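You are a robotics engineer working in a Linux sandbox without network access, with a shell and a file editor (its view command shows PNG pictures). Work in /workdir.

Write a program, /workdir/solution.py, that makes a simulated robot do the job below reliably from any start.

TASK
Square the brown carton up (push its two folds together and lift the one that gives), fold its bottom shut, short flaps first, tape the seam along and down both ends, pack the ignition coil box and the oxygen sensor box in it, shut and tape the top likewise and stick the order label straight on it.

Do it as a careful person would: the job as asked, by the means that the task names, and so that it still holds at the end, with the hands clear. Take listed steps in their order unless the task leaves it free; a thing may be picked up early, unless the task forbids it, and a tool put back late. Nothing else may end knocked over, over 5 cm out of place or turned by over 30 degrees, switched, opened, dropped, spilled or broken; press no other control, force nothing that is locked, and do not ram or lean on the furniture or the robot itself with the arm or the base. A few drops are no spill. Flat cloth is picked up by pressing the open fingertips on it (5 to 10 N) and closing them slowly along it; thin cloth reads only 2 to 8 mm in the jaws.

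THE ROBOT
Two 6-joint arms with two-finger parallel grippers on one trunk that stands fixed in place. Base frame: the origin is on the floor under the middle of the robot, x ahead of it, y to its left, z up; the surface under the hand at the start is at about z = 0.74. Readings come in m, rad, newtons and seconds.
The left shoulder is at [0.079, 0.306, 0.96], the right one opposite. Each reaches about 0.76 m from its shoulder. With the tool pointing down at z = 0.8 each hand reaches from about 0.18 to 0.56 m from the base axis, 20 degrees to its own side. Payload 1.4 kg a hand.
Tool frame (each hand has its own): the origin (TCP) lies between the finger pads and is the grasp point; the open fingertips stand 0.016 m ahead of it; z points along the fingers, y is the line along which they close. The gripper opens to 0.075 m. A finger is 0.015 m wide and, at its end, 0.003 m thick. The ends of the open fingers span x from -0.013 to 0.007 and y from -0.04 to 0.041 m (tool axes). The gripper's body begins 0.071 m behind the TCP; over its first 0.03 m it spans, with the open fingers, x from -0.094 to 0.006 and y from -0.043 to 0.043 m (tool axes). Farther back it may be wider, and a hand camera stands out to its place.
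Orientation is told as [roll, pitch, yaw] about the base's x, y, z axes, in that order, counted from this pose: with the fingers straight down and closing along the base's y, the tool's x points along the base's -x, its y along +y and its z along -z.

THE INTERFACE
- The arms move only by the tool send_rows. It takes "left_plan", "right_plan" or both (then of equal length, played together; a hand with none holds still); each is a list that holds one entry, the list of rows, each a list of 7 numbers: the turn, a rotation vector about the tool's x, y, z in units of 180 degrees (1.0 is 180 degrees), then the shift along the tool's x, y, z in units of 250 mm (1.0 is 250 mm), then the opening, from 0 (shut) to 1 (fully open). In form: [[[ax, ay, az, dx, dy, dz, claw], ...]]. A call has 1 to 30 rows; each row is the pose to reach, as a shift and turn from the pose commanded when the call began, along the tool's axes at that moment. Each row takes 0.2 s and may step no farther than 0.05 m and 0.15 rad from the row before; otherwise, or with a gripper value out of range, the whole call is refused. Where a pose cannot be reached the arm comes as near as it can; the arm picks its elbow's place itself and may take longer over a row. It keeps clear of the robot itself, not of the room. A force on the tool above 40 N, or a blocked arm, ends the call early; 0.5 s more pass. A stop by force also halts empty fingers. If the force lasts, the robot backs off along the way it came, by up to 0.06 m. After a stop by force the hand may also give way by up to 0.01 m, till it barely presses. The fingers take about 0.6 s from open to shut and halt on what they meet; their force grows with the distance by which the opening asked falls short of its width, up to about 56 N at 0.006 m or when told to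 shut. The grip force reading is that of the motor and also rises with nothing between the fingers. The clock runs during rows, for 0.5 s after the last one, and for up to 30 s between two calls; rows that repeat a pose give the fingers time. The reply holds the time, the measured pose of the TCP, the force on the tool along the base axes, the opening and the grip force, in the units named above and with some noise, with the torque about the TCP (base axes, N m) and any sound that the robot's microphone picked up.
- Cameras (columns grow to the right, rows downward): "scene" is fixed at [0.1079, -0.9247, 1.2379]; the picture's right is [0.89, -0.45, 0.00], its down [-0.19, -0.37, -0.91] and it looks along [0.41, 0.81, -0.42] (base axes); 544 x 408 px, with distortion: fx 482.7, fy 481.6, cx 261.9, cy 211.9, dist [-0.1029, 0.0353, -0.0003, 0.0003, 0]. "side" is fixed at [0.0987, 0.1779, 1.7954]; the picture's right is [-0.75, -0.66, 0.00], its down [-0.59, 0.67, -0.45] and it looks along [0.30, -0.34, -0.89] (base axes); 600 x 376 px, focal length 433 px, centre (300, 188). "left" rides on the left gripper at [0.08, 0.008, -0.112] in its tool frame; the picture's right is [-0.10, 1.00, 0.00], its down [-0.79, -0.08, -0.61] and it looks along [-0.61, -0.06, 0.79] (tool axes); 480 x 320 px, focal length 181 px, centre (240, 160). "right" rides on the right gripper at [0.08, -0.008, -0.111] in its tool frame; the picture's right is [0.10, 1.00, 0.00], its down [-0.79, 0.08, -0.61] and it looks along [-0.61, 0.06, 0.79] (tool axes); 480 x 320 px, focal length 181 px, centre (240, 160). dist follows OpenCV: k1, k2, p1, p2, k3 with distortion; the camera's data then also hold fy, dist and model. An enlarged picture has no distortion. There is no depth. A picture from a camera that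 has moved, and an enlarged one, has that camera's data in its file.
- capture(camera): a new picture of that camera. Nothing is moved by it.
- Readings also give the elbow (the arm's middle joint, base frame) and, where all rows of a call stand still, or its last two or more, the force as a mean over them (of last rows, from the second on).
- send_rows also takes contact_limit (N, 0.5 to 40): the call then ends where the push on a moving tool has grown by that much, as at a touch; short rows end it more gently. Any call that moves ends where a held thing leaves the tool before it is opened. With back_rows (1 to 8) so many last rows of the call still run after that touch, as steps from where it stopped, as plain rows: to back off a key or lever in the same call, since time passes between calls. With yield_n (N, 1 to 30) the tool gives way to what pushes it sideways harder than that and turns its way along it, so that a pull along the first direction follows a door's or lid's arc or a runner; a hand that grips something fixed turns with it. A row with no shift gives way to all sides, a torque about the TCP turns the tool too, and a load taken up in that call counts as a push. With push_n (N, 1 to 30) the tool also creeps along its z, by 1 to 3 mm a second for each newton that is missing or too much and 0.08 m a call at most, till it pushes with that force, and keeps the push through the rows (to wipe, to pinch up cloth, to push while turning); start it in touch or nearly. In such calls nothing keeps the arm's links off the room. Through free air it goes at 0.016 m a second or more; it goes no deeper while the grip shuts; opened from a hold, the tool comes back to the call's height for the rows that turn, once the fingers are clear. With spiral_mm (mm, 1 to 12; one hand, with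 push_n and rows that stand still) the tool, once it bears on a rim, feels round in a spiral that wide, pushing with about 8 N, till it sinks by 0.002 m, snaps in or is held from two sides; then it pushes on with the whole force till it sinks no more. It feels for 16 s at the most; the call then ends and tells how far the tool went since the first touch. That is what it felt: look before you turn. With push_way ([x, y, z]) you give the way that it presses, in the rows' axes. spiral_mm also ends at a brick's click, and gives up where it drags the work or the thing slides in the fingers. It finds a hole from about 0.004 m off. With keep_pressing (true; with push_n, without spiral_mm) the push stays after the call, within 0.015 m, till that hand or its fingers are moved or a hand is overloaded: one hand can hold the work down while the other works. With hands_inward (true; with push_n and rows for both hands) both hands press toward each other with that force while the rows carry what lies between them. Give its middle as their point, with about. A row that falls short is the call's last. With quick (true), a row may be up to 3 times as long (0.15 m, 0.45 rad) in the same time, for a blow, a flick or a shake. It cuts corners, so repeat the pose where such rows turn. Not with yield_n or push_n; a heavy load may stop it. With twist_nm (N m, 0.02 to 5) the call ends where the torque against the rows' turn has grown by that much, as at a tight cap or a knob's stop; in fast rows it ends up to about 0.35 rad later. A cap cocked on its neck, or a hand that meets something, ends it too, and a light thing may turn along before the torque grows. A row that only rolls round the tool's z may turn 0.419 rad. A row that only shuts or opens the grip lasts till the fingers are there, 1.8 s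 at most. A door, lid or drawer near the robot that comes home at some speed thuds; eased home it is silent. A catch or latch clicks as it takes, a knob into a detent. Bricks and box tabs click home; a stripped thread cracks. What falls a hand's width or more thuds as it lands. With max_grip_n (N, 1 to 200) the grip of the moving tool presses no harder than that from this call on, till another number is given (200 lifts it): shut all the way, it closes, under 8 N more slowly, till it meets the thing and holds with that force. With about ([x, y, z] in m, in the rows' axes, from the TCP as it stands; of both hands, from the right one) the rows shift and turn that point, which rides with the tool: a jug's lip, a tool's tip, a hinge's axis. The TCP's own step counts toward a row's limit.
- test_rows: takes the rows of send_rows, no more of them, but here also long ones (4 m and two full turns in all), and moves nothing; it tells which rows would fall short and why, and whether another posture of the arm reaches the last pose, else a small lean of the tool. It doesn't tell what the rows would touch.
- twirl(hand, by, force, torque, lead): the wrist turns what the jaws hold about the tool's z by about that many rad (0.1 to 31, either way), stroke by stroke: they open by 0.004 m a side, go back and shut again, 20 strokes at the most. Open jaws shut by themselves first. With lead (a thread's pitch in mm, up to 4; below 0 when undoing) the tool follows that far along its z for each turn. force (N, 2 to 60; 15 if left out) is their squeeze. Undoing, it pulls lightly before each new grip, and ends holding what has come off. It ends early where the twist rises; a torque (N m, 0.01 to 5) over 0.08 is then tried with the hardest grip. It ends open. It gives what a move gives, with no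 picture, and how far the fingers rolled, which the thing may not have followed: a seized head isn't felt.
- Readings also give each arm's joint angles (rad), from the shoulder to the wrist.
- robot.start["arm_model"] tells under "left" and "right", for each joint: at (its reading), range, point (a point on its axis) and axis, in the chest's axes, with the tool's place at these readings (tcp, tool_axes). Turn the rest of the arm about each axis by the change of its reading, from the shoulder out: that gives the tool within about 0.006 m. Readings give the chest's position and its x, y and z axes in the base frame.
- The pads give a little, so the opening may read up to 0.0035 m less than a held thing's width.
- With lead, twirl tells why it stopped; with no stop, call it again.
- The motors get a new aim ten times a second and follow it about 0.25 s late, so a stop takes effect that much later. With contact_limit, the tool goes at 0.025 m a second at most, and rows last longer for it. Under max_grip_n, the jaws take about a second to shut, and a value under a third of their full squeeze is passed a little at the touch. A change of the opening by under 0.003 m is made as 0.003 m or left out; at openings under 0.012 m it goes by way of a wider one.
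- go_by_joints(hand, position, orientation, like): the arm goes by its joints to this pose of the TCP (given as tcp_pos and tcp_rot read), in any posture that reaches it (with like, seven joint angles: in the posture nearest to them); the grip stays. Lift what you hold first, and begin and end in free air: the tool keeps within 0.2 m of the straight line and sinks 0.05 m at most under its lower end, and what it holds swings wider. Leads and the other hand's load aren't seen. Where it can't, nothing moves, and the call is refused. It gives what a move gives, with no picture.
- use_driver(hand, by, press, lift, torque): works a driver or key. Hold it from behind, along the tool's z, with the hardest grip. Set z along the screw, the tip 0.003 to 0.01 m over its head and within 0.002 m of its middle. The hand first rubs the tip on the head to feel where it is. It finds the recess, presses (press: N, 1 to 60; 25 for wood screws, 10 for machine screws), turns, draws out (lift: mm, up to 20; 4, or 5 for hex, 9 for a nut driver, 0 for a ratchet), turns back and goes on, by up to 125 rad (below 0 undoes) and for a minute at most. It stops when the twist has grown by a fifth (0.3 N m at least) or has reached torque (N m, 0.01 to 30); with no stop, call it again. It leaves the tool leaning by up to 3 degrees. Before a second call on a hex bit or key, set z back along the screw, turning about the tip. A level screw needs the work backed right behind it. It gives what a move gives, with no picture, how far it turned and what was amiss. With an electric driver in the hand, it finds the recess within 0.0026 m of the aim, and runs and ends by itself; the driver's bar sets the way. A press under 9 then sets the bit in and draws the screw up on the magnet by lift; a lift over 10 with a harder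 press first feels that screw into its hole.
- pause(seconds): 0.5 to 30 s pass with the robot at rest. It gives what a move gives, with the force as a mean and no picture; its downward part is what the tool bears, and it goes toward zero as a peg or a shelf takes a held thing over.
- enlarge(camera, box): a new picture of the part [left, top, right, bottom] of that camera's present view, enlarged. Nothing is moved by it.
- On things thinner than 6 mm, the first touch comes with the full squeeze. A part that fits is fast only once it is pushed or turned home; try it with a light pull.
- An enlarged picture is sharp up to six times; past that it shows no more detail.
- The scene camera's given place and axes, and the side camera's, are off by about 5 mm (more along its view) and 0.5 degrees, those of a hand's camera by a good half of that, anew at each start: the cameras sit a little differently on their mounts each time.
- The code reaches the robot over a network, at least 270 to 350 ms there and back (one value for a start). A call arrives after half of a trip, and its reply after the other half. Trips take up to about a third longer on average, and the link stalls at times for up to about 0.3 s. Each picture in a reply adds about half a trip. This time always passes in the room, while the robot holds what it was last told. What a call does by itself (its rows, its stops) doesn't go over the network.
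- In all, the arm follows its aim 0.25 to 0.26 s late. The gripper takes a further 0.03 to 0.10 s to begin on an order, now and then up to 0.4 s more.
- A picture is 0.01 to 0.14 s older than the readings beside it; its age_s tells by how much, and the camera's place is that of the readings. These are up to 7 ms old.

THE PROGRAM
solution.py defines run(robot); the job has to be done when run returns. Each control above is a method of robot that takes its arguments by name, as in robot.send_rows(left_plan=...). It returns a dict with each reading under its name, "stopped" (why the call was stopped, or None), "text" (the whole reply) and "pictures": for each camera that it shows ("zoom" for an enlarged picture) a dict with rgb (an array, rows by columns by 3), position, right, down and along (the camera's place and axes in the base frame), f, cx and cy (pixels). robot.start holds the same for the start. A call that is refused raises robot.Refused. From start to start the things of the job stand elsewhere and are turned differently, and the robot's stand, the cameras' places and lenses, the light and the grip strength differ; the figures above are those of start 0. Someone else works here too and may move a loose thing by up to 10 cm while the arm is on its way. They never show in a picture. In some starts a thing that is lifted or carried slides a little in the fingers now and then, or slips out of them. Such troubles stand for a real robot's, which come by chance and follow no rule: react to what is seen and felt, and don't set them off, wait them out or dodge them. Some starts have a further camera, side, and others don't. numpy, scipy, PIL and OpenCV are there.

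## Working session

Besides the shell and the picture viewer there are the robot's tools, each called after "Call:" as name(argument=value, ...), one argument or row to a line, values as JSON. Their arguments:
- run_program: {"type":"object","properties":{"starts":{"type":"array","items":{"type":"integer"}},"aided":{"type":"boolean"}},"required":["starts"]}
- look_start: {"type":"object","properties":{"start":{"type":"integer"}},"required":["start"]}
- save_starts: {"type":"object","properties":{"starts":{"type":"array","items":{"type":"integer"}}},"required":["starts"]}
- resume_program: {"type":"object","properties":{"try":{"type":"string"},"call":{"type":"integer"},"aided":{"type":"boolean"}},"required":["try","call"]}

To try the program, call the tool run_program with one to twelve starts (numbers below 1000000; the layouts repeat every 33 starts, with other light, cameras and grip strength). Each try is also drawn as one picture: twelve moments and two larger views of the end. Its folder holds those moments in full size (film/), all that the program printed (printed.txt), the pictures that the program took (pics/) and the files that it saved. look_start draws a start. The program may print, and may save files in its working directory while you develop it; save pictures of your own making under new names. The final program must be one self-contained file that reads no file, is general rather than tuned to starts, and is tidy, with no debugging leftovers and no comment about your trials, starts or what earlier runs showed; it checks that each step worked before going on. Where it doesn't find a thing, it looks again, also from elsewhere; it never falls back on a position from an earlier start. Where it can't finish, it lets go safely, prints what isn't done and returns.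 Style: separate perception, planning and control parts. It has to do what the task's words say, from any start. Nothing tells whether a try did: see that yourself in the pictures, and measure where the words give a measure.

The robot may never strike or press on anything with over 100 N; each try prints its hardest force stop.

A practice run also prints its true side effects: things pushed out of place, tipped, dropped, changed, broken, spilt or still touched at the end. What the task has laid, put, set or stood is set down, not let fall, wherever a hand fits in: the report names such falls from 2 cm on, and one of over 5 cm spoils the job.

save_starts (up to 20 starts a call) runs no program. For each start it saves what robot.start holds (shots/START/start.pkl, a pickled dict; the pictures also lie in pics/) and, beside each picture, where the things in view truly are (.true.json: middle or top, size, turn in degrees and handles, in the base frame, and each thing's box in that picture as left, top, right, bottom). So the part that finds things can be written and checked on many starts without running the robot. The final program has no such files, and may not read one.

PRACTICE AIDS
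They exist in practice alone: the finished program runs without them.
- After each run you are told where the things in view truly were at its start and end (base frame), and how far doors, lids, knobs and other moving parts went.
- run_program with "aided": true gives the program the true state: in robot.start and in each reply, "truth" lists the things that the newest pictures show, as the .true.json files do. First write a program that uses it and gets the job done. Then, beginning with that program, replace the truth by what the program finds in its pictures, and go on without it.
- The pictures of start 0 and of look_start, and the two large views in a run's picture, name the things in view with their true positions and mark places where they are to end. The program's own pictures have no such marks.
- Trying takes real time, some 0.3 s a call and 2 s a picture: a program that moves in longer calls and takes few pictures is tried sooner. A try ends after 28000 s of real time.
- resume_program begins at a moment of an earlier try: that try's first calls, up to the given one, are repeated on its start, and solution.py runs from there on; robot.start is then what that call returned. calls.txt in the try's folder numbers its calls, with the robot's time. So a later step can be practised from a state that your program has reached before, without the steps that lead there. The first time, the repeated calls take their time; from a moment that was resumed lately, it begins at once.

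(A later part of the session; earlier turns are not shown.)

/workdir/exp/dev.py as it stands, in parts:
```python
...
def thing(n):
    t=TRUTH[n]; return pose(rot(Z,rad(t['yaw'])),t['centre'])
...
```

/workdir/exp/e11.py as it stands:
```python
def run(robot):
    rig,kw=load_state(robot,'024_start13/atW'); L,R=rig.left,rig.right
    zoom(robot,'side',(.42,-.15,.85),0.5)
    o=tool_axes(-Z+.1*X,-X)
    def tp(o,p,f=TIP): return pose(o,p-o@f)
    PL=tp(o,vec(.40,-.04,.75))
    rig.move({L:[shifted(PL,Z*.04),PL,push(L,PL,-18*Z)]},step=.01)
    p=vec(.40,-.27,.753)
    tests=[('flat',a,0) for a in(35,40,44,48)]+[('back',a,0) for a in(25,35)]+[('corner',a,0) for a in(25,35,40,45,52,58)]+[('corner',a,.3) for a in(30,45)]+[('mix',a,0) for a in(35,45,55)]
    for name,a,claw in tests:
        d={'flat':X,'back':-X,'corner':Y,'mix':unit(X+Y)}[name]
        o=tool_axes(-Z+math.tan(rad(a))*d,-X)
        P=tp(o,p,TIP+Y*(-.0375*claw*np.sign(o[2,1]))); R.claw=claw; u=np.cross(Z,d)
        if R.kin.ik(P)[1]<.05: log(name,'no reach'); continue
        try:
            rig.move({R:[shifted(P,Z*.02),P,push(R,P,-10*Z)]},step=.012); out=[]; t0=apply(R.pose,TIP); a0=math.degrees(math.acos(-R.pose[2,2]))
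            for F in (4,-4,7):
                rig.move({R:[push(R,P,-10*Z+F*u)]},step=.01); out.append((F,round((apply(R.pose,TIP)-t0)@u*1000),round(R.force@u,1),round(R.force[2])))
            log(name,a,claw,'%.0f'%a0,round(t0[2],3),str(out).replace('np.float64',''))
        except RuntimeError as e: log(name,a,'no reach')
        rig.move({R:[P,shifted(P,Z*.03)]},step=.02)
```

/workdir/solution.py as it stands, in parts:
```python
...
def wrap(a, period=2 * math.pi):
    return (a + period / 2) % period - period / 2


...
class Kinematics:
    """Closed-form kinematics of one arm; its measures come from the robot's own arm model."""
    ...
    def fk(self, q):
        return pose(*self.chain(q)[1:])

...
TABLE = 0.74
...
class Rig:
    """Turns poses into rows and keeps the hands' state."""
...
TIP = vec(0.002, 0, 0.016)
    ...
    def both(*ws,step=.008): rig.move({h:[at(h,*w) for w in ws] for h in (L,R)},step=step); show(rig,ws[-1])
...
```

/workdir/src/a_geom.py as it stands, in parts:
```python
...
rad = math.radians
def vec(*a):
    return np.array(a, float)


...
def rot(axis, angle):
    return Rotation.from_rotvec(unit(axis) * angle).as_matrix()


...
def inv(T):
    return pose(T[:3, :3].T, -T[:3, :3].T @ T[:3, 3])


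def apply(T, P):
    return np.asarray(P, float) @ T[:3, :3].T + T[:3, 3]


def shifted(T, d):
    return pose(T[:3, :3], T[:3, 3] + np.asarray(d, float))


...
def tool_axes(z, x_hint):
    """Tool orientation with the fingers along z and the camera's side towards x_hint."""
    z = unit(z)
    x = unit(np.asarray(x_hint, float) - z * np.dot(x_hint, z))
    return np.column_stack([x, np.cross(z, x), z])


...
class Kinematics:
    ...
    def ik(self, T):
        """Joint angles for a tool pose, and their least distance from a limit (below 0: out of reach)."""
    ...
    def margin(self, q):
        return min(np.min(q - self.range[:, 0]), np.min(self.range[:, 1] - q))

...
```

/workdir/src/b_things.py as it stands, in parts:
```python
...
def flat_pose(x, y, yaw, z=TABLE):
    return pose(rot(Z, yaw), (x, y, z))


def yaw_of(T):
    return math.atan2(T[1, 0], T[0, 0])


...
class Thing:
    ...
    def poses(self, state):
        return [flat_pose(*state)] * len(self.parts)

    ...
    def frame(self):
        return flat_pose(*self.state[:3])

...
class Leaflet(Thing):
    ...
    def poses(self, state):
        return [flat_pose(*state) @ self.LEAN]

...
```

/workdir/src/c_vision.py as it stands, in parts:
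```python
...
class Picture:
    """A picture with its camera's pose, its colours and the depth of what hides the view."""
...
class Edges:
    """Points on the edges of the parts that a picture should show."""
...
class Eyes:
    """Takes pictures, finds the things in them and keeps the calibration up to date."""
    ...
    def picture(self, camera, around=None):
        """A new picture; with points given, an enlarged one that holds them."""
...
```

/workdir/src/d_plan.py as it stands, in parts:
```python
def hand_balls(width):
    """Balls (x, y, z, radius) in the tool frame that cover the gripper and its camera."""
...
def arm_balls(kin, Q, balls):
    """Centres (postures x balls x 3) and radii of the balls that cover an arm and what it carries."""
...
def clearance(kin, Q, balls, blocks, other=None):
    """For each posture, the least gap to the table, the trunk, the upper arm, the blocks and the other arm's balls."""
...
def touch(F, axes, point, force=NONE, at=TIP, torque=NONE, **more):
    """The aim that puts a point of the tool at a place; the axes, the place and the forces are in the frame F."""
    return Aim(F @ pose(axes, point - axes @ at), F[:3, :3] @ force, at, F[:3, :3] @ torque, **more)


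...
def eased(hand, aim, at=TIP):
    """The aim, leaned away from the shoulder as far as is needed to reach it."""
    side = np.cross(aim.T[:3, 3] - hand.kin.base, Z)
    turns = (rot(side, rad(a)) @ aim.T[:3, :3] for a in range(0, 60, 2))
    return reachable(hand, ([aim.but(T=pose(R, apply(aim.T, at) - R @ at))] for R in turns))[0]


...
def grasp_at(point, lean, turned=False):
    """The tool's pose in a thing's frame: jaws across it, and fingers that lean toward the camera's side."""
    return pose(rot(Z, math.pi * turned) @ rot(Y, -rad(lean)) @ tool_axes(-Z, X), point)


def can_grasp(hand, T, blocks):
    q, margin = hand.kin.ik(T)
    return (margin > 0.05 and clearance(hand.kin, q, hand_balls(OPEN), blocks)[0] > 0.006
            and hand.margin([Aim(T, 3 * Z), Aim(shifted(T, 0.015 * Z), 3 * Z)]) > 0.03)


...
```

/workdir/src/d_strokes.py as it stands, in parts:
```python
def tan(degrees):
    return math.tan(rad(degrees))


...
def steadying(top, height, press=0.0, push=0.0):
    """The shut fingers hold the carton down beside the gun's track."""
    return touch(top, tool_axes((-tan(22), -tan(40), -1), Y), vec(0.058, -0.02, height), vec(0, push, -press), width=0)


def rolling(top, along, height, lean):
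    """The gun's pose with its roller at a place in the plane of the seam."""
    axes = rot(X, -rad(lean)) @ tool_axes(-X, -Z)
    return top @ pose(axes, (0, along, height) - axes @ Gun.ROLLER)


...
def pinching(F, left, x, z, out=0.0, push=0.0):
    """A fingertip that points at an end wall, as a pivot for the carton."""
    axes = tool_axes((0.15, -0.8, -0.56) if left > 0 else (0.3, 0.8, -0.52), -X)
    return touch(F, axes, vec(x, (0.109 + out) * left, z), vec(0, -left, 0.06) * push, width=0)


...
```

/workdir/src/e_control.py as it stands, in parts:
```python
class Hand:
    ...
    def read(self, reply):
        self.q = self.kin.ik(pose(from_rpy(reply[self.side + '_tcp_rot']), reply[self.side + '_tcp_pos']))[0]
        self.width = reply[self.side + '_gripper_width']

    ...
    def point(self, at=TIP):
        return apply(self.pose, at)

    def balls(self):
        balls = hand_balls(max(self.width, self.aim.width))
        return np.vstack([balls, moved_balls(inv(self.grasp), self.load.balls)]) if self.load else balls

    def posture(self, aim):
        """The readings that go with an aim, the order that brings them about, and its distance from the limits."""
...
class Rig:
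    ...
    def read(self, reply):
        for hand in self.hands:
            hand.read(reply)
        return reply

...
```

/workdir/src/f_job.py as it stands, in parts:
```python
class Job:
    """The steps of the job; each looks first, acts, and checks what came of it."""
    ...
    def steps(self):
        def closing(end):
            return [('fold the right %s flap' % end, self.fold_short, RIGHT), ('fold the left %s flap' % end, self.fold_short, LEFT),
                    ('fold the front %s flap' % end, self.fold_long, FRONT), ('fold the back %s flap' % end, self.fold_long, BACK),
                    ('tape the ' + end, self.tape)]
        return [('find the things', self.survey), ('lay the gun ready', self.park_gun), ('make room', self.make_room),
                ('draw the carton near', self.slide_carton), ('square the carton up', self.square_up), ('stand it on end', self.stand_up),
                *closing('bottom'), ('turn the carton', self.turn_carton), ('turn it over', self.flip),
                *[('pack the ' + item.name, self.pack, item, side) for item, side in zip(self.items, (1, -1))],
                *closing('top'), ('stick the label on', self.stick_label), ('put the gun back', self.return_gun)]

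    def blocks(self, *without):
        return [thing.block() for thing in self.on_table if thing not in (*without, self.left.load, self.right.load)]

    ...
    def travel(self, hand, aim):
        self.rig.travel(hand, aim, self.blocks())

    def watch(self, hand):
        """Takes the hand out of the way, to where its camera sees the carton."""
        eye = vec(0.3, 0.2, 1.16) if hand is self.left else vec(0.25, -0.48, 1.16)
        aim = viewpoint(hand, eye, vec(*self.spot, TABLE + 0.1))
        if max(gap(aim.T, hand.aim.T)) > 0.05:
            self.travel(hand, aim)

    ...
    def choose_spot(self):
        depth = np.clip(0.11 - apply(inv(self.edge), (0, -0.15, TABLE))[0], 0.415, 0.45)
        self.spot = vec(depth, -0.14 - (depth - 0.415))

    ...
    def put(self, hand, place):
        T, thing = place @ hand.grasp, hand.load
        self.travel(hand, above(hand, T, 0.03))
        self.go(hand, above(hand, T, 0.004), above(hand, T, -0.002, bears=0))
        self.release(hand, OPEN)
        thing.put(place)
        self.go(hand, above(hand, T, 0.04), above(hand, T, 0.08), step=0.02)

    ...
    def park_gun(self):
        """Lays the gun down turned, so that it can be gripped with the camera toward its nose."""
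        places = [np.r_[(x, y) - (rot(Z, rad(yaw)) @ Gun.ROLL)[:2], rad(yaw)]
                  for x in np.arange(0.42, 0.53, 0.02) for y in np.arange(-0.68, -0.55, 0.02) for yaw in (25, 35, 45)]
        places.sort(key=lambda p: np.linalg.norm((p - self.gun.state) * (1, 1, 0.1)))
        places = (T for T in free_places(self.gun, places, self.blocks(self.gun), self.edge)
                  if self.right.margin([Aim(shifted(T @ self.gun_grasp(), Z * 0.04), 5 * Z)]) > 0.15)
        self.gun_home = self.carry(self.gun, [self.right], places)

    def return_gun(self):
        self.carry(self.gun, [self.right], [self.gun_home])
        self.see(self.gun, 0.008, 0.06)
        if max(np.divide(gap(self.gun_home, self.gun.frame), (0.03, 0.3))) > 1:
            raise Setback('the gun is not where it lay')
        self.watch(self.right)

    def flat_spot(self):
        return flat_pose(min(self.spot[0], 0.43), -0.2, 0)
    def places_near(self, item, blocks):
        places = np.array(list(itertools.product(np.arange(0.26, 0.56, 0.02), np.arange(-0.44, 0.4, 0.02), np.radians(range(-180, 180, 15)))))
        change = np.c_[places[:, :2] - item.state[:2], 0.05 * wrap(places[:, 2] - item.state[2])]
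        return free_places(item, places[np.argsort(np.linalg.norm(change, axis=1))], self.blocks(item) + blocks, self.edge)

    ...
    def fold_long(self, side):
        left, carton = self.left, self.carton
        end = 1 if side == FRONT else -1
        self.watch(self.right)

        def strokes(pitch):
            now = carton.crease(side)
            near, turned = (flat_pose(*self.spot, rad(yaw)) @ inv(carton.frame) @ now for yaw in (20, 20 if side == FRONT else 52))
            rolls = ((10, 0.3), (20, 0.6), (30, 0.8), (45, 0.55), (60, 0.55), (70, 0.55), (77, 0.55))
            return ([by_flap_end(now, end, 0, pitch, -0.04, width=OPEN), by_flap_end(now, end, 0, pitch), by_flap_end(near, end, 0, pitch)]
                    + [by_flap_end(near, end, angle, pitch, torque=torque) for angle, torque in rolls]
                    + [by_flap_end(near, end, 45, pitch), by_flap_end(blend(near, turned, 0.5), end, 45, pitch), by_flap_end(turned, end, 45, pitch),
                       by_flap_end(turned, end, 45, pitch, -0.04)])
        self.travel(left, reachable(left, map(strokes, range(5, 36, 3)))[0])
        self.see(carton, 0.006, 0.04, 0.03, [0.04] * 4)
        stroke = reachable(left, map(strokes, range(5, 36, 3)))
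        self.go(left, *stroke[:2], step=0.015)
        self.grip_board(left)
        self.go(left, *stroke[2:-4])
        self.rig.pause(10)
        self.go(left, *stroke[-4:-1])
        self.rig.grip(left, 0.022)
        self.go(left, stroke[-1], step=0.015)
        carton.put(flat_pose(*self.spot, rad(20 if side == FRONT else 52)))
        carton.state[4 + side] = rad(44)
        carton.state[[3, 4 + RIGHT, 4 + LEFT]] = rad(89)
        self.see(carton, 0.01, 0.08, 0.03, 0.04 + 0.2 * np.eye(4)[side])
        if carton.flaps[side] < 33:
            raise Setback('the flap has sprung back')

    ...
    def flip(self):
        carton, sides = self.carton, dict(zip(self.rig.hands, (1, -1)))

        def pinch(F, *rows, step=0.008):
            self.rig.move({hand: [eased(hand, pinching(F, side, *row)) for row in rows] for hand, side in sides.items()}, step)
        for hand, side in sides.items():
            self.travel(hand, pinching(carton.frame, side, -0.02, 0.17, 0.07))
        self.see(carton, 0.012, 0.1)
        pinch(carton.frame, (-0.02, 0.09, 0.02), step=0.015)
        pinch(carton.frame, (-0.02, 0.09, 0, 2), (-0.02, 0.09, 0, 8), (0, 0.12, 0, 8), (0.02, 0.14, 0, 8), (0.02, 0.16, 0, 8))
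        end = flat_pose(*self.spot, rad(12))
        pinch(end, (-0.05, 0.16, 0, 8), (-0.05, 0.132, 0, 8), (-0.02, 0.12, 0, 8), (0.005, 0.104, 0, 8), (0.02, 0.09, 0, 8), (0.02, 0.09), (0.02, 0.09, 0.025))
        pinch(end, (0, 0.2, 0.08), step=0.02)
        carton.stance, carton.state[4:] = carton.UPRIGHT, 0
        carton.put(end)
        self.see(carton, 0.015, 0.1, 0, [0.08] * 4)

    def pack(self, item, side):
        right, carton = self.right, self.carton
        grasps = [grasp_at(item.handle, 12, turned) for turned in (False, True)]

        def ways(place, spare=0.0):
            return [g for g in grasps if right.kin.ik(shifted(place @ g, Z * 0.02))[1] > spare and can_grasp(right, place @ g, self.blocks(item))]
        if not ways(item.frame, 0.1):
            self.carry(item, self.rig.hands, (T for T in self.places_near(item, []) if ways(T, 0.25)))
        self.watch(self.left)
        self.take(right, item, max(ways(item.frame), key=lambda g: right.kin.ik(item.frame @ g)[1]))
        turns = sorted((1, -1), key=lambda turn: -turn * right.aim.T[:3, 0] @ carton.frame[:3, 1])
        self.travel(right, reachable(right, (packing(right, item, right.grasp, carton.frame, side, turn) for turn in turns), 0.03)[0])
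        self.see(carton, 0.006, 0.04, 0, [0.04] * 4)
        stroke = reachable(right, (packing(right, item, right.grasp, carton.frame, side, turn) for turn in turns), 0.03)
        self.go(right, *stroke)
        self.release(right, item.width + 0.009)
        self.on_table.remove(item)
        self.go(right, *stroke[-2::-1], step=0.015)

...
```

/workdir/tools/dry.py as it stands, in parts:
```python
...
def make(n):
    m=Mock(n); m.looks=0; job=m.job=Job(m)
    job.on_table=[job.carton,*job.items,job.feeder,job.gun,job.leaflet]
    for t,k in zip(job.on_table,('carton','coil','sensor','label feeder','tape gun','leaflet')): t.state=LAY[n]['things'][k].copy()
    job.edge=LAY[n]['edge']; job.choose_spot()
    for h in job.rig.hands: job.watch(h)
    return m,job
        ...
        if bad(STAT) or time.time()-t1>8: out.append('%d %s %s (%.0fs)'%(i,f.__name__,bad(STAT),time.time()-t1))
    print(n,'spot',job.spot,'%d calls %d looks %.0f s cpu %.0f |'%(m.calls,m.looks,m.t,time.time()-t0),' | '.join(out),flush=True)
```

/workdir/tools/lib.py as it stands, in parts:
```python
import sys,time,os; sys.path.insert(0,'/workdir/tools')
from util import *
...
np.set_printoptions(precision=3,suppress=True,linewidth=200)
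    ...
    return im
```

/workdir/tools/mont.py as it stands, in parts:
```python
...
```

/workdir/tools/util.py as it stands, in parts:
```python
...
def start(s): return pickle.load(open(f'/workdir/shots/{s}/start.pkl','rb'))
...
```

```bash
cd /workdir && cat > /tmp/t.py <<'E'
import sys; sys.argv=['x']; exec(open('/workdir/tools/dry.py').read())
m,job=make(13); L,R=job.rig.hands; R.load=job.gun; R.width=R.aim.width=.022; L.width=L.aim.width=0
def gun(top,along,height,lean,push=0.,press=0.): return Aim(rolling(top, along, height, lean) @ R.grasp, top[:3, :3] @ (0, push, -press), apply(inv(R.grasp), Gun.ROLLER))
rows=[(-.01,.014,5,0,5),(.05,.014,25,0,5),(.103,.014,48,0,5),(.13,.02,54),(.121,-.06,56,-6),(.121,-.06,30,-6)]
R.grasp=grasp_at(Gun.handle,15)
for cs,yaw in ((((.42,-.11),(.44,-.09)),50),(((.42,-.08),(.44,-.06)),50),(((.42,-.11),(.44,-.09)),56),(((.42,-.08),(.44,-.06)),56)):
    tops=[flat_pose(*c,rad(yaw),z) for c in cs for z in (.916,.843)]; RB=[]
    for top in tops:
        P,r=arm_balls(R.kin,np.array([R.kin.ik(gun(top,*w).T)[0] for w in rows]),R.balls()); RB.append((P.reshape(1,-1,3),np.tile(r,len(rows))))
    print(cs,yaw,'R margin',[round(R.margin([gun(top,*w) for w in rows+[(-.15,-.02,-3),(-.121,-.06,-3,6)]]),2) for top in tops],'body',[round(clearance(R.kin,np.array([R.posture(gun(top,*w))[1] for w in rows+[(-.15,-.02,-3),(-.121,-.06,-3,6),(.15,-.05,35),(.15,.06,30)]]),R.balls()[:-6],[]).min(),3) for top in tops])
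    res=[]
    for s,a,b,roll in itertools.product((-.04,-.02,0,.02,.05),(10,22,32,42),(20,30,40,48),(-90,-60,-30,0,30,60,90)):
        ax=tool_axes((-tan(a),-tan(b),-1),Y)@rot(Z,rad(roll)); A=[touch(top,ax,vec(.058,s,.002),-18*Z) for top in tops]
        mm=min(L.kin.ik(x.T)[1] for x in A)
        if mm<.06: continue
        mm=min(mm,L.margin(A)); cl=min(clearance(L.kin,L.kin.ik(x.T)[0],L.balls(),[],b_)[0] for x,b_ in zip(A,RB))
        if mm>.06: res.append((round(cl,3),round(mm,2),s,a,b,roll))
    print(sorted(res)[::-1][:10])
E
python3 /tmp/t.py | sed 's/np.float64//g'
```

```text
((0.42, -0.11), (0.44, -0.09)) 50 R margin [(0.45), (0.41), (0.5), (0.47)] body [(0.037), (0.037), (0.048), (0.043)]
[((0.027), (0.39), 0.02, 42, 30, 0), ((0.025), (0.78), 0.02, 42, 40, 0), ((0.025), (0.67), 0, 42, 40, 0), ((0.025), (0.23), -0.04, 42, 40, 0), ((0.025), (0.07), 0, 42, 30, 0), ((0.023), (0.77), 0.05, 42, 40, 0), ((0.023), (0.56), 0.05, 42, 30, 0), ((0.023), (0.18), 0.05, 42, 20, 0), ((0.022), (0.48), -0.02, 42, 40, 0), ((0.022), (0.22), 0.05, 42, 20, -30)]
((0.42, -0.08), (0.44, -0.06)) 50 R margin [(0.52), (0.51), (0.57), (0.53)] body [(0.031), (0.031), (0.046), (0.045)]
[((0.025), (0.25), 0, 42, 30, 0), ((0.023), (0.74), 0.05, 42, 40, 0), ((0.023), (0.46), 0.02, 42, 30, 0), ((0.023), (0.19), 0.05, 42, 20, 0), ((0.022), (0.21), 0.05, 42, 20, -30), ((0.02), (0.58), -0.02, 42, 40, 0), ((0.02), (0.55), 0.05, 42, 30, 0), ((0.02), (0.37), -0.04, 42, 40, 0), ((0.018), (0.75), 0.02, 42, 40, 0), ((0.016), (0.73), 0, 42, 40, 0)]
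((0.42, -0.11), (0.44, -0.09)) 56 R margin [(0.37), (0.31), (0.41), (0.36)] body [(0.029), (0.028), (0.048), (0.042)]
[((0.028), (0.17), 0.02, 42, 20, 0), ((0.027), (0.63), 0.02, 42, 30, 0), ((0.025), (0.85), 0, 42, 40, 0), ((0.025), (0.84), 0.02, 42, 40, 0), ((0.025), (0.54), -0.04, 42, 40, 0), ((0.025), (0.48), 0, 42, 30, 0), ((0.023), (0.84), 0.05, 42, 40, 0), ((0.023), (0.72), 0.05, 42, 30, 0), ((0.023), (0.45), 0.05, 42, 20, 0), ((0.023), (0.28), 0.02, 42, 20, -30)]
((0.42, -0.08), (0.44, -0.06)) 56 R margin [(0.43), (0.41), (0.48), (0.41)] body [(0.028), (0.028), (0.044), (0.043)]
[((0.028), (0.3), 0.02, 42, 20, 0), ((0.027), (0.63), 0.02, 42, 30, 0), ((0.025), (0.81), 0.02, 42, 40, 0), ((0.025), (0.81), 0, 42, 40, 0), ((0.025), (0.64), -0.04, 42, 40, 0), ((0.025), (0.56), 0, 42, 30, 0), ((0.023), (0.8), 0.05, 42, 40, 0), ((0.023), (0.7), 0.05, 42, 30, 0), ((0.023), (0.43), 0.05, 42, 20, 0), ((0.023), (0.35), -0.02, 42, 30, 0)]
```

```bash
cd /workdir && cat > /tmp/t.py <<'E'
import sys; sys.argv=['x']; exec(open('/workdir/tools/dry.py').read())
m,job=make(13); L,R=job.rig.hands; it=job.items[0]
for rad_ in (.3,.4,.44,.47,.5):
    print(rad_,[round(R.kin.ik(shifted(flat_pose(.06+rad_,-.3,rad(a))@grasp_at(it.handle,12),Z*.02))[1],2) for a in (60,70,80,90,105,120,150,180)])
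print(it.state,[(h.side,l,t,round(h.kin.ik(it.frame@grasp_at(it.handle,l,t))[1],2),clearance(h.kin,h.kin.ik(it.frame@grasp_at(it.handle,l,t))[0],hand_balls(OPEN),job.blocks(it))[0].round(3)) for h in (L,R) for l in(-10,10,-25,-40) for t in (0,1)])
E
python3 /tmp/t.py | sed 's/np.float64//g'
```

```text
0.3 [(0.21), (0.4), (0.58), (0.75), (0.84), (0.76), (0.64), (0.6)]
0.4 [(0.14), (0.33), (0.51), (0.68), (0.61), (0.5), (0.33), (0.27)]
0.44 [(0.12), (0.31), (0.49), (0.61), (0.48), (0.35), (0.09), (-0.2)]
0.47 [(0.11), (0.3), (0.48), (0.5), (0.34), (0.15), (-0.36), (-0.44)]
0.5 [(0.1), (0.29), (0.47), (0.36), (-0.1), (-0.36), (-0.6), (-0.69)]
[ 0.535  0.071 -1.588] [('left', -10, 0, (0.08), (0.018)), ('left', -10, 1, (0.08), (0.018)), ('left', 10, 0, (0.18), (0.006)), ('left', 10, 1, (-0.47), (0.016)), ('left', -25, 0, (-0.38), (0.016)), ('left', -25, 1, (0.49), (0.014)), ('left', -40, 0, (-0.74), (0.015)), ('left', -40, 1, (0.7), (-0.007)), ('right', -10, 0, (-0.78), (0.011)), ('right', -10, 1, (-0.77), (0.011)), ('right', 10, 0, (-1.29), (0.01)), ('right', 10, 1, (-0.35), (0.017)), ('right', -25, 0, (-0.45), (0.015)), ('right', -25, 1, (-1.23), (0.008)), ('right', -40, 0, (0.1), (0.019)), ('right', -40, 1, (-1.78), (-0.001))]
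```

```bash
cd /workdir && python3 - <<'E'
s=open('src/f_job.py').read()
s=s.replace("np.arange(-0.68, -0.55, 0.02)","np.arange(-0.69, -0.58, 0.02)")
s=s.replace("np.clip(0.11 - apply(inv(self.edge), (0, -0.15, TABLE))[0], 0.415, 0.45)","np.clip(0.1 - apply(inv(self.edge), (0, -0.15, TABLE))[0], 0.415, 0.445)")
s=s.replace("(flat_pose(*self.spot, rad(yaw)) @ inv(carton.frame) @ now for yaw in (20, 20 if side == FRONT else 52))","(place @ inv(carton.frame) @ now for place in places)")
s=s.replace("""        self.watch(self.right)

        def strokes(pitch):""","""        places = [flat_pose(*self.spot, rad(20))] * 2
        if side == BACK:
            places[1] = flat_pose(self.spot[0], -0.105, rad(52))
        self.watch(self.right)

        def strokes(pitch):""")
s=s.replace("carton.put(flat_pose(*self.spot, rad(20 if side == FRONT else 52)))","carton.put(places[1])")
s=s.replace("self.travel(hand, pinching(carton.frame, side, -0.02, 0.17, 0.07))","self.travel(hand, eased(hand, pinching(carton.frame, side, -0.02, 0.15, 0.05)))")
open('src/f_job.py','w').write(s)
s=open('src/d_strokes.py').read()
s=s.replace("tool_axes((-tan(22), -tan(40), -1), Y), vec(0.058, -0.02, height)","tool_axes((-tan(38), -tan(40), -1), Y), vec(0.056, 0, height)")
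open('src/d_strokes.py','w').write(s)
E
cat > /tmp/t.py <<'E'
import sys; sys.argv=['x']; exec(open('/workdir/tools/dry.py').read())
m,job=make(13); L,R=job.rig.hands; it=job.items[0]; job.carton.stance=2; job.carton.state[:4]=.415,-.14,.2,math.pi/2
grasps = [grasp_at(it.handle, 12, turned) for turned in (False, True)]
n=0
for T in job.places_near(it,[]):
    for g in grasps:
        if R.kin.ik(shifted(T@g,Z*.02))[1]>.25:
            n+=1
            if n%20==1: print(T[:2,3],round(math.degrees(yaw_of(T))),can_grasp(R,T@g,job.blocks(it)),[(l,t) for l in(-10,10,-25,-40) for t in (0,1) if can_grasp(L,T@grasp_at(it.handle,l,t),job.blocks(it))])
    if n>400: break
E
python3 /tmp/t.py | sed 's/np.float64//g'
```

```text
[0.48 0.04] -30 True []
[0.3  0.04] -180 False [(-10, 0)]
[ 0.26 -0.04] 75 False []
[ 0.26 -0.16] -75 False [(-10, 1), (-25, 1), (-40, 1)]
[ 0.26 -0.14] 105 False []
[ 0.26 -0.16] 90 False [(-10, 0), (-25, 0)]
[ 0.28 -0.24] -60 False []
[ 0.28 -0.22] 105 False []
[ 0.28 -0.26] -90 True []
[ 0.3  -0.28] -60 False []
[ 0.26 -0.26] -90 False [(-40, 1)]
[ 0.28 -0.28] -90 False [(-40, 1)]
[ 0.36 -0.32] 15 False []
[ 0.34 -0.32] -180 False []
[ 0.3 -0.3] 165 False []
[ 0.36 -0.34] -180 False []
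[ 0.26 -0.3 ] -105 False []
[ 0.32 -0.34] -165 False []
[ 0.3  -0.34] -165 False []
[ 0.26 -0.3 ] 75 False []
[ 0.28 -0.34] 30 False []
```

```bash
cd /workdir && python3 - <<'E'
s=open('src/f_job.py').read()
s=s.replace("end = flat_pose(*self.spot, rad(12))","end = flat_pose(self.spot[0], -0.21, rad(12))")
s=s.replace("*[('pack the ' + item.name, self.pack, item, side) for item, side in zip(self.items, (1, -1))],","('pack the first box', self.pack), ('pack the second box', self.pack),")
s=s.replace("""    def pack(self, item, side):
        right, carton = self.right, self.carton
""","""    def pack(self):
        right, carton = self.right, self.carton
        item = min((i for i in self.items if i in self.on_table), key=lambda i: np.linalg.norm(i.frame[:3, 3] - right.kin.base))
        side = 1 if item is self.items[0] else -1
""")
s=s.replace("if ways(T, 0.25)","if ways(T, 0.2)")
open('src/f_job.py','w').write(s)
E
cat > tools/dry_extra.py <<'E'
_carry=Job.carry
def carry(self,thing,*a):
    r=_carry(self,thing,*a); self.rig.robot.hops=getattr(self.rig.robot,'hops','')+thing.name[0]; return r
Job.carry=carry
E
sed -i "s/print(n,'spot',job.spot,/print(n,round(job.spot[0],3),getattr(m,'hops',''),/" tools/dry.py
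cat > tools/dryall.sh <<'E'
#!/bin/bash
cd /workdir; export OMP_NUM_THREADS=1 OPENBLAS_NUM_THREADS=1
python3 tools/dry.py "$@" $(seq 0 16) > /tmp/d1.txt 2>&1 & python3 tools/dry.py "$@" $(seq 17 32) > /tmp/d2.txt 2>&1; wait; cat /tmp/d1.txt /tmp/d2.txt
E
chmod +x tools/dryall.sh; tools/dryall.sh
```

```text
0 0.415 tioot 222 calls 38 looks 904 s cpu 19 | 13 pack arms=-0.027 (1s) | 14 pack cartr=0.000 arms=-0.043 (3s) | 18 fold_long bodyl=-0.002 (1s) | 20 stick_label obstl=-0.014 (1s)
1 0.415 tiiot 224 calls 38 looks 907 s cpu 20 | 13 pack arms=-0.048 (3s) | 18 fold_long bodyl=-0.002 (1s) | 20 stick_label obstl=-0.010 bodyl=-0.009 (1s)
2 0.421  2 calls 0 looks 7 s cpu 0 | 1 park_gun FAIL no hand can move the tape gun line 97
3 0.415 toit 214 calls 37 looks 882 s cpu 17 | 13 pack arms=-0.011 (2s) | 14 pack arms=-0.048 ml=0.016 (3s) | 18 fold_long bodyl=-0.002 (1s) | 20 stick_label obstl=-0.019 (1s)
4 0.415 tiot 214 calls 37 looks 879 s cpu 19 | 13 pack arms=-0.004 cartr=-0.006 (2s) | 14 pack cartr=0.000 arms=-0.043 obstl=0.007 (2s) | 18 fold_long bodyl=-0.002 (1s) | 20 stick_label obstl=-0.010 bodyl=-0.009 (1s)
5 0.415 tioiot 230 calls 39 looks 911 s cpu 20 | 13 pack arms=-0.005 (3s) | 18 fold_long bodyl=-0.002 (1s) | 20 stick_label obstl=-0.010 bodyl=-0.009 (1s)
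6 0.415 tiot 214 calls 37 looks 883 s cpu 23 | 14 pack arms=0.007 (3s) | 18 fold_long bodyl=-0.002 (1s) | 20 stick_label obstl=-0.010 bodyl=-0.008 (1s)
7 0.415 tioio 145 calls 24 looks 559 s cpu 16 | 3 slide_carton bodyr=0.004 (1s) | 4 square_up obstl=-0.010 (1s) | 10 tape obstr=0.008 (2s) | 13 pack obstr=-0.016 arms=-0.031 ml=0.030 (3s) | 14 pack FAIL a pose is out of the right hand's reach line 72
8 0.415 tioiot 232 calls 39 looks 934 s cpu 20 | 13 pack obstr=0.003 arms=-0.045 (3s) | 14 pack obstr=-0.001 cartr=0.000 arms=-0.043 (3s) | 18 fold_long bodyl=-0.002 (1s) | 20 stick_label obstl=-0.010 bodyl=-0.008 (1s)
9 0.415  2 calls 0 looks 7 s cpu 0 | 1 park_gun FAIL no hand can move the tape gun line 97
10 0.415 tooit 221 calls 38 looks 891 s cpu 18 | 13 pack obstl=0.008 (2s) | 14 pack arms=-0.037 (2s) | 18 fold_long bodyl=-0.002 (1s) | 20 stick_label obstl=-0.008 bodyl=0.007 (1s)
11 0.415 tiot 211 calls 37 looks 871 s cpu 19 | 13 pack arms=0.006 ml=0.030 (3s) | 14 pack arms=-0.011 (2s) | 18 fold_long bodyl=-0.002 (1s) | 20 stick_label obstl=-0.010 bodyl=-0.008 (1s)
12 0.415 toiot 221 calls 38 looks 897 s cpu 20 | 13 pack arms=-0.001 (2s) | 14 pack arms=-0.040 (2s) | 18 fold_long bodyl=-0.002 (1s) | 20 stick_label obstl=-0.008 bodyl=0.004 (1s)
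13 0.415 tioit 221 calls 38 looks 905 s cpu 20 | 13 pack arms=-0.019 (2s) | 14 pack cartr=-0.009 arms=-0.047 (2s) | 18 fold_long bodyl=-0.002 (1s) | 20 stick_label obstl=-0.009 bodyl=0.008 (1s)
14 0.415 tiot 214 calls 37 looks 882 s cpu 20 | 14 pack arms=0.007 (3s) | 18 fold_long bodyl=-0.002 (1s) | 20 stick_label obstl=-0.010 bodyl=-0.008 (1s)
15 0.415 tioit 221 calls 38 looks 891 s cpu 19 | 13 pack arms=-0.011 (2s) | 14 pack arms=-0.013 (2s) | 18 fold_long bodyl=-0.002 (1s) | 20 stick_label obstl=-0.010 bodyl=-0.009 (1s)
16 0.415 tooit 221 calls 38 looks 896 s cpu 20 | 13 pack arms=-0.043 (3s) | 18 fold_long bodyl=-0.002 (1s) | 20 stick_label obstl=-0.010 bodyl=-0.009 (1s)
17 0.428 tiiot 223 calls 38 looks 910 s cpu 20 | 4 square_up mr=0.004 (0s) | 14 pack arms=0.004 (4s) | 20 stick_label obstl=-0.010 bodyl=-0.004 (1s)
18 0.415 tioit 223 calls 38 looks 906 s cpu 19 | 14 pack arms=-0.043 obstl=0.006 (3s) | 18 fold_long bodyl=-0.002 (1s) | 20 stick_label obstl=-0.008 bodyl=0.007 (1s)
19 0.415 tiiot 221 calls 38 looks 897 s cpu 17 | 13 pack arms=-0.013 ml=0.020 obstl=0.006 (2s) | 14 pack arms=-0.011 (2s) | 18 fold_long bodyl=-0.002 (1s) | 20 stick_label obstl=-0.010 bodyl=-0.009 (1s)
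20 0.415 toiot 222 calls 38 looks 902 s cpu 19 | 13 pack ml=0.024 (3s) | 14 pack arms=-0.019 (3s) | 18 fold_long bodyl=-0.002 (1s) | 20 stick_label obstl=-0.019 (1s)
21 0.415 tioiot 230 calls 39 looks 922 s cpu 22 | 13 pack obstr=0.008 arms=-0.019 (4s) | 14 pack arms=-0.033 (3s) | 18 fold_long bodyl=-0.002 (1s) | 20 stick_label obstl=-0.008 (1s)
22 0.415 tiot 215 calls 37 looks 888 s cpu 22 | 13 pack arms=-0.043 (3s) | 14 pack arms=-0.043 obstl=0.008 (3s) | 18 fold_long bodyl=-0.002 (1s) | 20 stick_label obstl=-0.008 (2s)
23 0.44 tiiot 220 calls 38 looks 896 s cpu 21 | 4 square_up mr=-0.004 (0s) | 13 pack arms=-0.036 (3s) | 20 stick_label obstl=-0.010 bodyl=-0.007 (1s)
24 0.415 ti 19 calls 2 looks 46 s cpu 2 | 2 make_room FAIL no hand can move the oxygen sensor box line 97
25 0.415 toiot 223 calls 38 looks 903 s cpu 20 | 4 square_up obstl=-0.019 (0s) | 14 pack arms=-0.034 (3s) | 18 fold_long bodyl=-0.002 (1s) | 20 stick_label obstl=-0.014 (1s)
26 0.415 ti 106 calls 19 looks 433 s cpu 8 | 13 pack FAIL no hand can move the oxygen sensor box line 97
27 0.415 tioiot 230 calls 39 looks 925 s cpu 23 | 14 pack obstr=0.008 obstl=0.007 (3s) | 18 fold_long bodyl=-0.002 (1s) | 20 stick_label obstl=-0.009 bodyl=0.000 (2s)
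28 0.445 tiot 214 calls 37 looks 879 s cpu 19 | 4 square_up mr=-0.002 (0s) | 13 pack ml=0.021 (3s) | 20 stick_label obstl=-0.010 (1s)
29 0.415 toioit 231 calls 39 looks 941 s cpu 23 | 2 make_room obstr=-0.023 arms=0.004 (3s) | 4 square_up obstl=-0.016 (0s) | 14 pack arms=0.006 ml=0.014 (4s) | 18 fold_long bodyl=-0.002 (1s) | 20 stick_label obstl=-0.010 bodyl=-0.008 (1s)
30 0.415 tiot 211 calls 37 looks 867 s cpu 20 | 13 pack arms=0.007 (3s) | 14 pack arms=-0.005 (2s) | 18 fold_long bodyl=-0.002 (1s) | 20 stick_label obstl=-0.014 (2s)
31 0.415 tioio 145 calls 24 looks 545 s cpu 15 | 4 square_up obstl=0.007 (0s) | 13 pack arms=-0.013 obstl=0.007 (2s) | 14 pack FAIL a pose is out of the right hand's reach line 72
32 0.415 toit 213 calls 37 looks 876 s cpu 19 | 13 pack arms=-0.040 (3s) | 18 fold_long bodyl=-0.002 (1s) | 20 stick_label obstl=-0.008 (1s)
```

```bash
cd /workdir && df -h . | tail -1 && rm -f exp/e*.py && cat > exp/dev.py <<'E'


import os, time, pickle, json, traceback, io, sys
np.set_printoptions(precision=3, suppress=True, linewidth=200)
TRUTH = {}; DEV = dict(t=0, calls=0, look=0, seen=set())
def log(*a):
    with open('log.txt', 'a') as f: print(*a, file=f)
def mm(v): return '[%s]' % ' '.join('%.0f' % (1000 * x) for x in v)
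def dg(v): return '[%s]' % ' '.join('%.1f' % math.degrees(x) for x in v)
def note_truth(r):
    t = r.get('truth')
    if t is None: return
    DEV['seen'] = set()
    for x in (t['things'] if isinstance(t, dict) else t): TRUTH[x['name']] = dict(x, when=DEV['t']); DEV['seen'].add(x['name'])
class Proxy:
    def __init__(s, robot):
        s.robot, s.start, s.Refused = robot, robot.start, robot.Refused; note_truth(robot.start)
    def __getattr__(s, name):
        def call(**k):
            DEV['calls'] += 1
            try: r = getattr(s.robot, name)(**k)
            except s.Refused as e: log('   REFUSED', name, str(e)[:300]); raise
            DEV['t'] = r.get('time_s', DEV['t']); note_truth(r)
            if 'left_ft_force' in r: DEV['reply'] = {k: v for k, v in r.items() if k != 'pictures'}
            extra = [l for l in r['text'].split('\n') if l and not l.startswith(('left_', 'right_', 'chest', 'time_s', 'left joints', 'right joints', 'truth'))]
            if extra and name not in ('capture', 'enlarge'): log('   TEXT', name, str(extra)[:330])
            return r
        return call
class _P(pickle.Pickler):
    def persistent_id(s, o):
        if isinstance(o, Proxy): return 'robot'
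        if isinstance(o, type) and globals().get(o.__name__) is o and o.__module__ == Proxy.__module__: return o.__name__
    def reducer_override(s, o):
        if isinstance(o, Picture):
            d = {k: v for k, v in vars(o).items() if k not in ('rgb', 'light', 'warm', 'green', 'maps', 'free')}
            return _Pic, (d, cv2.imencode('.jpg', o.rgb, [cv2.IMWRITE_JPEG_QUALITY, 96, cv2.IMWRITE_JPEG_SAMPLING_FACTOR, cv2.IMWRITE_JPEG_SAMPLING_FACTOR_444])[1], cv2.imencode('.png', (np.clip(o.free, 0, 9) * 1000).astype(np.uint16))[1])
        return NotImplemented
class _Pic:
    def __new__(cls, d, rgb, free):
        p = Picture(dict(rgb=cv2.imdecode(rgb, 1), right=X, down=Y, along=Z, position=Z, f=1, cx=0, cy=0), ''); vars(p).update(d)
        p.free = cv2.imdecode(free, -1).astype(np.float32) / 1000
        return p
def dump(o, f):
    with open(f, 'wb') as h: _P(h).dump(o)
def undump(f, robot=None):
    class U(pickle.Unpickler):
        def persistent_load(s, i): return robot if i == 'robot' else globals()[i]
    return U(open(f, 'rb')).load()
def overlay(p, things, scale=1.5):
    im = p.rgb[:, :, ::-1].copy(); im = cv2.resize(im, None, fx=scale, fy=scale, interpolation=cv2.INTER_CUBIC)
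    e = Edges(p, [x for t in things for x in t.parts], [T for t in things for T in t.poses(t.state)])
    for u, o in zip(e.U, e.outline): cv2.circle(im, tuple(np.round(((u + .5) * scale - .5) * 16).astype(int)), 18, (0, 0, 255) if o else (255, 255, 0), -1, cv2.LINE_AA, 4)
    return im
def fresh(n): return TRUTH.get(n) if n in TRUTH and DEV['t'] - TRUTH[n]['when'] < 3 else None
def flaps_truth(end=''):
    s = ''
    for n in ['left wall'] + ['%s %s flap' % (a, e) for e in ('bottom', 'top') for a in ('front', 'right', 'back', 'left')]:
        t = fresh('brown carton ' + n)
        if t and abs(t['now']) > 1.5 and (end in n or 'wall' in n): s += ' %s=%.0f' % (''.join(w[0] for w in n.split()[:2]), t['now'])
    return s
def versus(t):
    s = '%s %s %s' % (t.name.split()[-2 if 'box' in t.name else -1], mm(t.state[:2]), dg(t.state[2:]))
    if isinstance(t, Lifted):
        s = 'lifted %s %s' % (mm(t.state[:3]), dg(t.state[3:])); x = fresh('red tape gun' if 'gun' in t.name else t.name)
        if x: s += ' E%s tilt %s' % (mm(apply(t.poses(t.state)[0], (0, 0, x['size'][2] / 2)) - x['centre']), x['tilt'])
    elif isinstance(t, Carton):
        P = t.poses(t.state); E = [min((T[:3, 3] - x['centre'] for T in P[:4]), key=np.linalg.norm) for x in map(fresh, ('brown carton', 'brown carton back wall', 'brown carton left wall', 'brown carton right wall')) if x]
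        x = fresh('brown carton')
        if E: s += ' E%s' % mm(np.mean(E, 0))
        if x: s += ' %.0f t%s' % (wrap(math.degrees(t.state[2]) - x['yaw'] - 90, 180), x['tilt'])
        s += flaps_truth('top' if t.stance == 2 else '')
    else:
        x = fresh({'tape gun': 'red tape gun'}.get(t.name, t.name))
        if x and t.name != 'leaflet': s += ' E%s %.0f t%s' % (mm(t.state[:2] - x['centre'][:2]), wrap(math.degrees(t.state[2]) - x['yaw'], 90), x['tilt'])
    return s
def hooks():
    _match, _fit, _play, _travel = Eyes.match, fit, Rig.play, Rig.travel
    def fit2(things, spreads, pictures, doubt):
        r = _fit(things, spreads, pictures, doubt); DEV['fits'].append((r, list(pictures), r[0] @ np.linalg.solve(doubt, r[0])))
        if len(DEV['fits']) == 1:
            ims = [overlay(p, things) for p in pictures]; ims = [cv2.resize(im, (640, 427), interpolation=cv2.INTER_AREA) for im in ims]
            ims += [0 * ims[0]] * (-len(ims) % 3)
            cv2.imwrite('m%03d.jpg' % DEV['look'], np.vstack([np.hstack(ims[i:i + 3]) for i in range(0, len(ims), 3)]))
        return r
    globals()['fit'] = fit2
    def match(self, things, spreads, pictures, *a, **k):
        DEV['look'] += 1; DEV['fits'] = []; dump((things, spreads, pictures, self.calibration, dict(TRUTH)), 'm%03d.pkl' % DEV['look'])
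        ok = _match(self, things, spreads, pictures, *a, **k)
        q = ' > '.join(' '.join('%s%d/%d' % (p.camera[:2], f, n) for p, f, n in zip(ps, *r[2].sum(1))) + ' x%.0f' % chi for r, ps, chi in DEV['fits'][:1] + DEV['fits'][1:][-1:])
        log('  m%d %s %s | %s' % (DEV['look'], 'ok' if ok else 'NO', ' ; '.join(versus(t) for t in things), q))
        return ok
    Eyes.match = match
    def play(self, plans, **o):
        try: return _play(self, plans, **o)
        finally:
            f = [x for x in traceback.extract_stack() if x.name not in ('go', 'travel', 'play', 'move', 'grip')][-1]
            s = '    . %.0f c%d %s:%d' % (DEV['t'], DEV['calls'], f.name, f.lineno)
            for h in plans: s += ' |%s %s e%s F[%s] w%.1f' % (h.side[0], mm(h.point()), mm(h.point() - apply(h.aim.T, TIP)), ' '.join('%.0f' % v for v in DEV['reply'][h.side + '_ft_force']), h.width * 1000)
            x = fresh('brown carton')
            log(s + (' C%s %.0f t%s' % (mm(x['centre']), x['yaw'], x['tilt']) if x else '') + flaps_truth('top' if DEV['job'].carton.stance == 2 else ''))
    Rig.play = play
def zoom(job, cam, P, size, tag='z'):
    p = job.eyes.picture(cam, np.array(P) + np.array(list(itertools.product((-1, 1), repeat=3))) * size / 3); DEV['look'] += 1
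    cv2.imwrite('v%03d_%s.png' % (DEV['look'], tag), p.rgb[:, :, ::-1]); dump(p, 'v%03d_%s.pkl' % (DEV['look'], tag)); return p
def run(robot):
    robot = Proxy(robot); hooks(); t0 = time.time(); first = 0
    if RESUME:
        first = RESUME[1]; job, dev = undump('/workdir/runs/%s/s%02d.pkl' % RESUME, robot); DEV.update(dev)
    else: job = Job(robot)
    DEV['job'] = job
    for i, (name, f, *a) in list(enumerate(job.steps() + [('end', None)]))[first:]:
        dump((job, {k: DEV[k] for k in ('calls', 'look', 't')}), 's%02d.pkl' % i)
        log('STEP %d %s t=%.0f call=%d real=%.0f' % (i, name, DEV['t'], DEV['calls'], time.time() - t0))
        try:
            if i >= STOP or not f: extra(job); break
            job.attempt(name, f, *a) if RETRY else f(*a)
        except Exception as e:
            log('FAILED', repr(e), [(x.name, x.lineno) for x in traceback.extract_tb(e.__traceback__)][1:]); break
RESUME, STOP, RETRY = None, 99, False
def extra(job): pass
E
cat > tools/build.sh <<'E'
#!/bin/bash
# build.sh 'python config lines' [exp file]
cd /workdir; (cat src/*.py exp/dev.py; [ -n "$2" ] && cat exp/$2.py; echo "$1") > solution.py; python3 -m py_compile solution.py
E
cat > exp/a.py <<'E'
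def extra(job):
    for h in job.rig.hands:
        p=job.eyes.picture(h.side, apply(h.pose, [(0.004, y, z) for y in both(0.055) for z in (-0.03, 0.06)])); cv2.imwrite('v_tip_%s.png'%h.side,p.rgb[:,:,::-1]); dump((p,h.kin.fk(h.q),h.width),'tip_%s.pkl'%h.side)
        log(h.side,dg(job.eyes.calibration.of(h.side)[:6]),mm(job.eyes.calibration.of(h.side)[14:20]),dg(h.trim))
E
cat > tools/lib.py <<'E'
import sys,time,os; sys.path.insert(0,'/workdir/tools')
from util import *
for _f in sorted(glob.glob('/workdir/src/*.py'))+['/workdir/exp/dev.py']: exec(compile(open(_f).read(),_f,'exec'))
log=print
_s=start(5); K={h:Kinematics(_s['arm_model'][h],np.array(_s['chest position'])) for h in('left','right')}
E
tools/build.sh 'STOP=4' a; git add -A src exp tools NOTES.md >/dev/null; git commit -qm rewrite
```

```text
/dev/vda        252G  1.8G   80G   3% /
bash: git: command not found
bash: git: command not found
```

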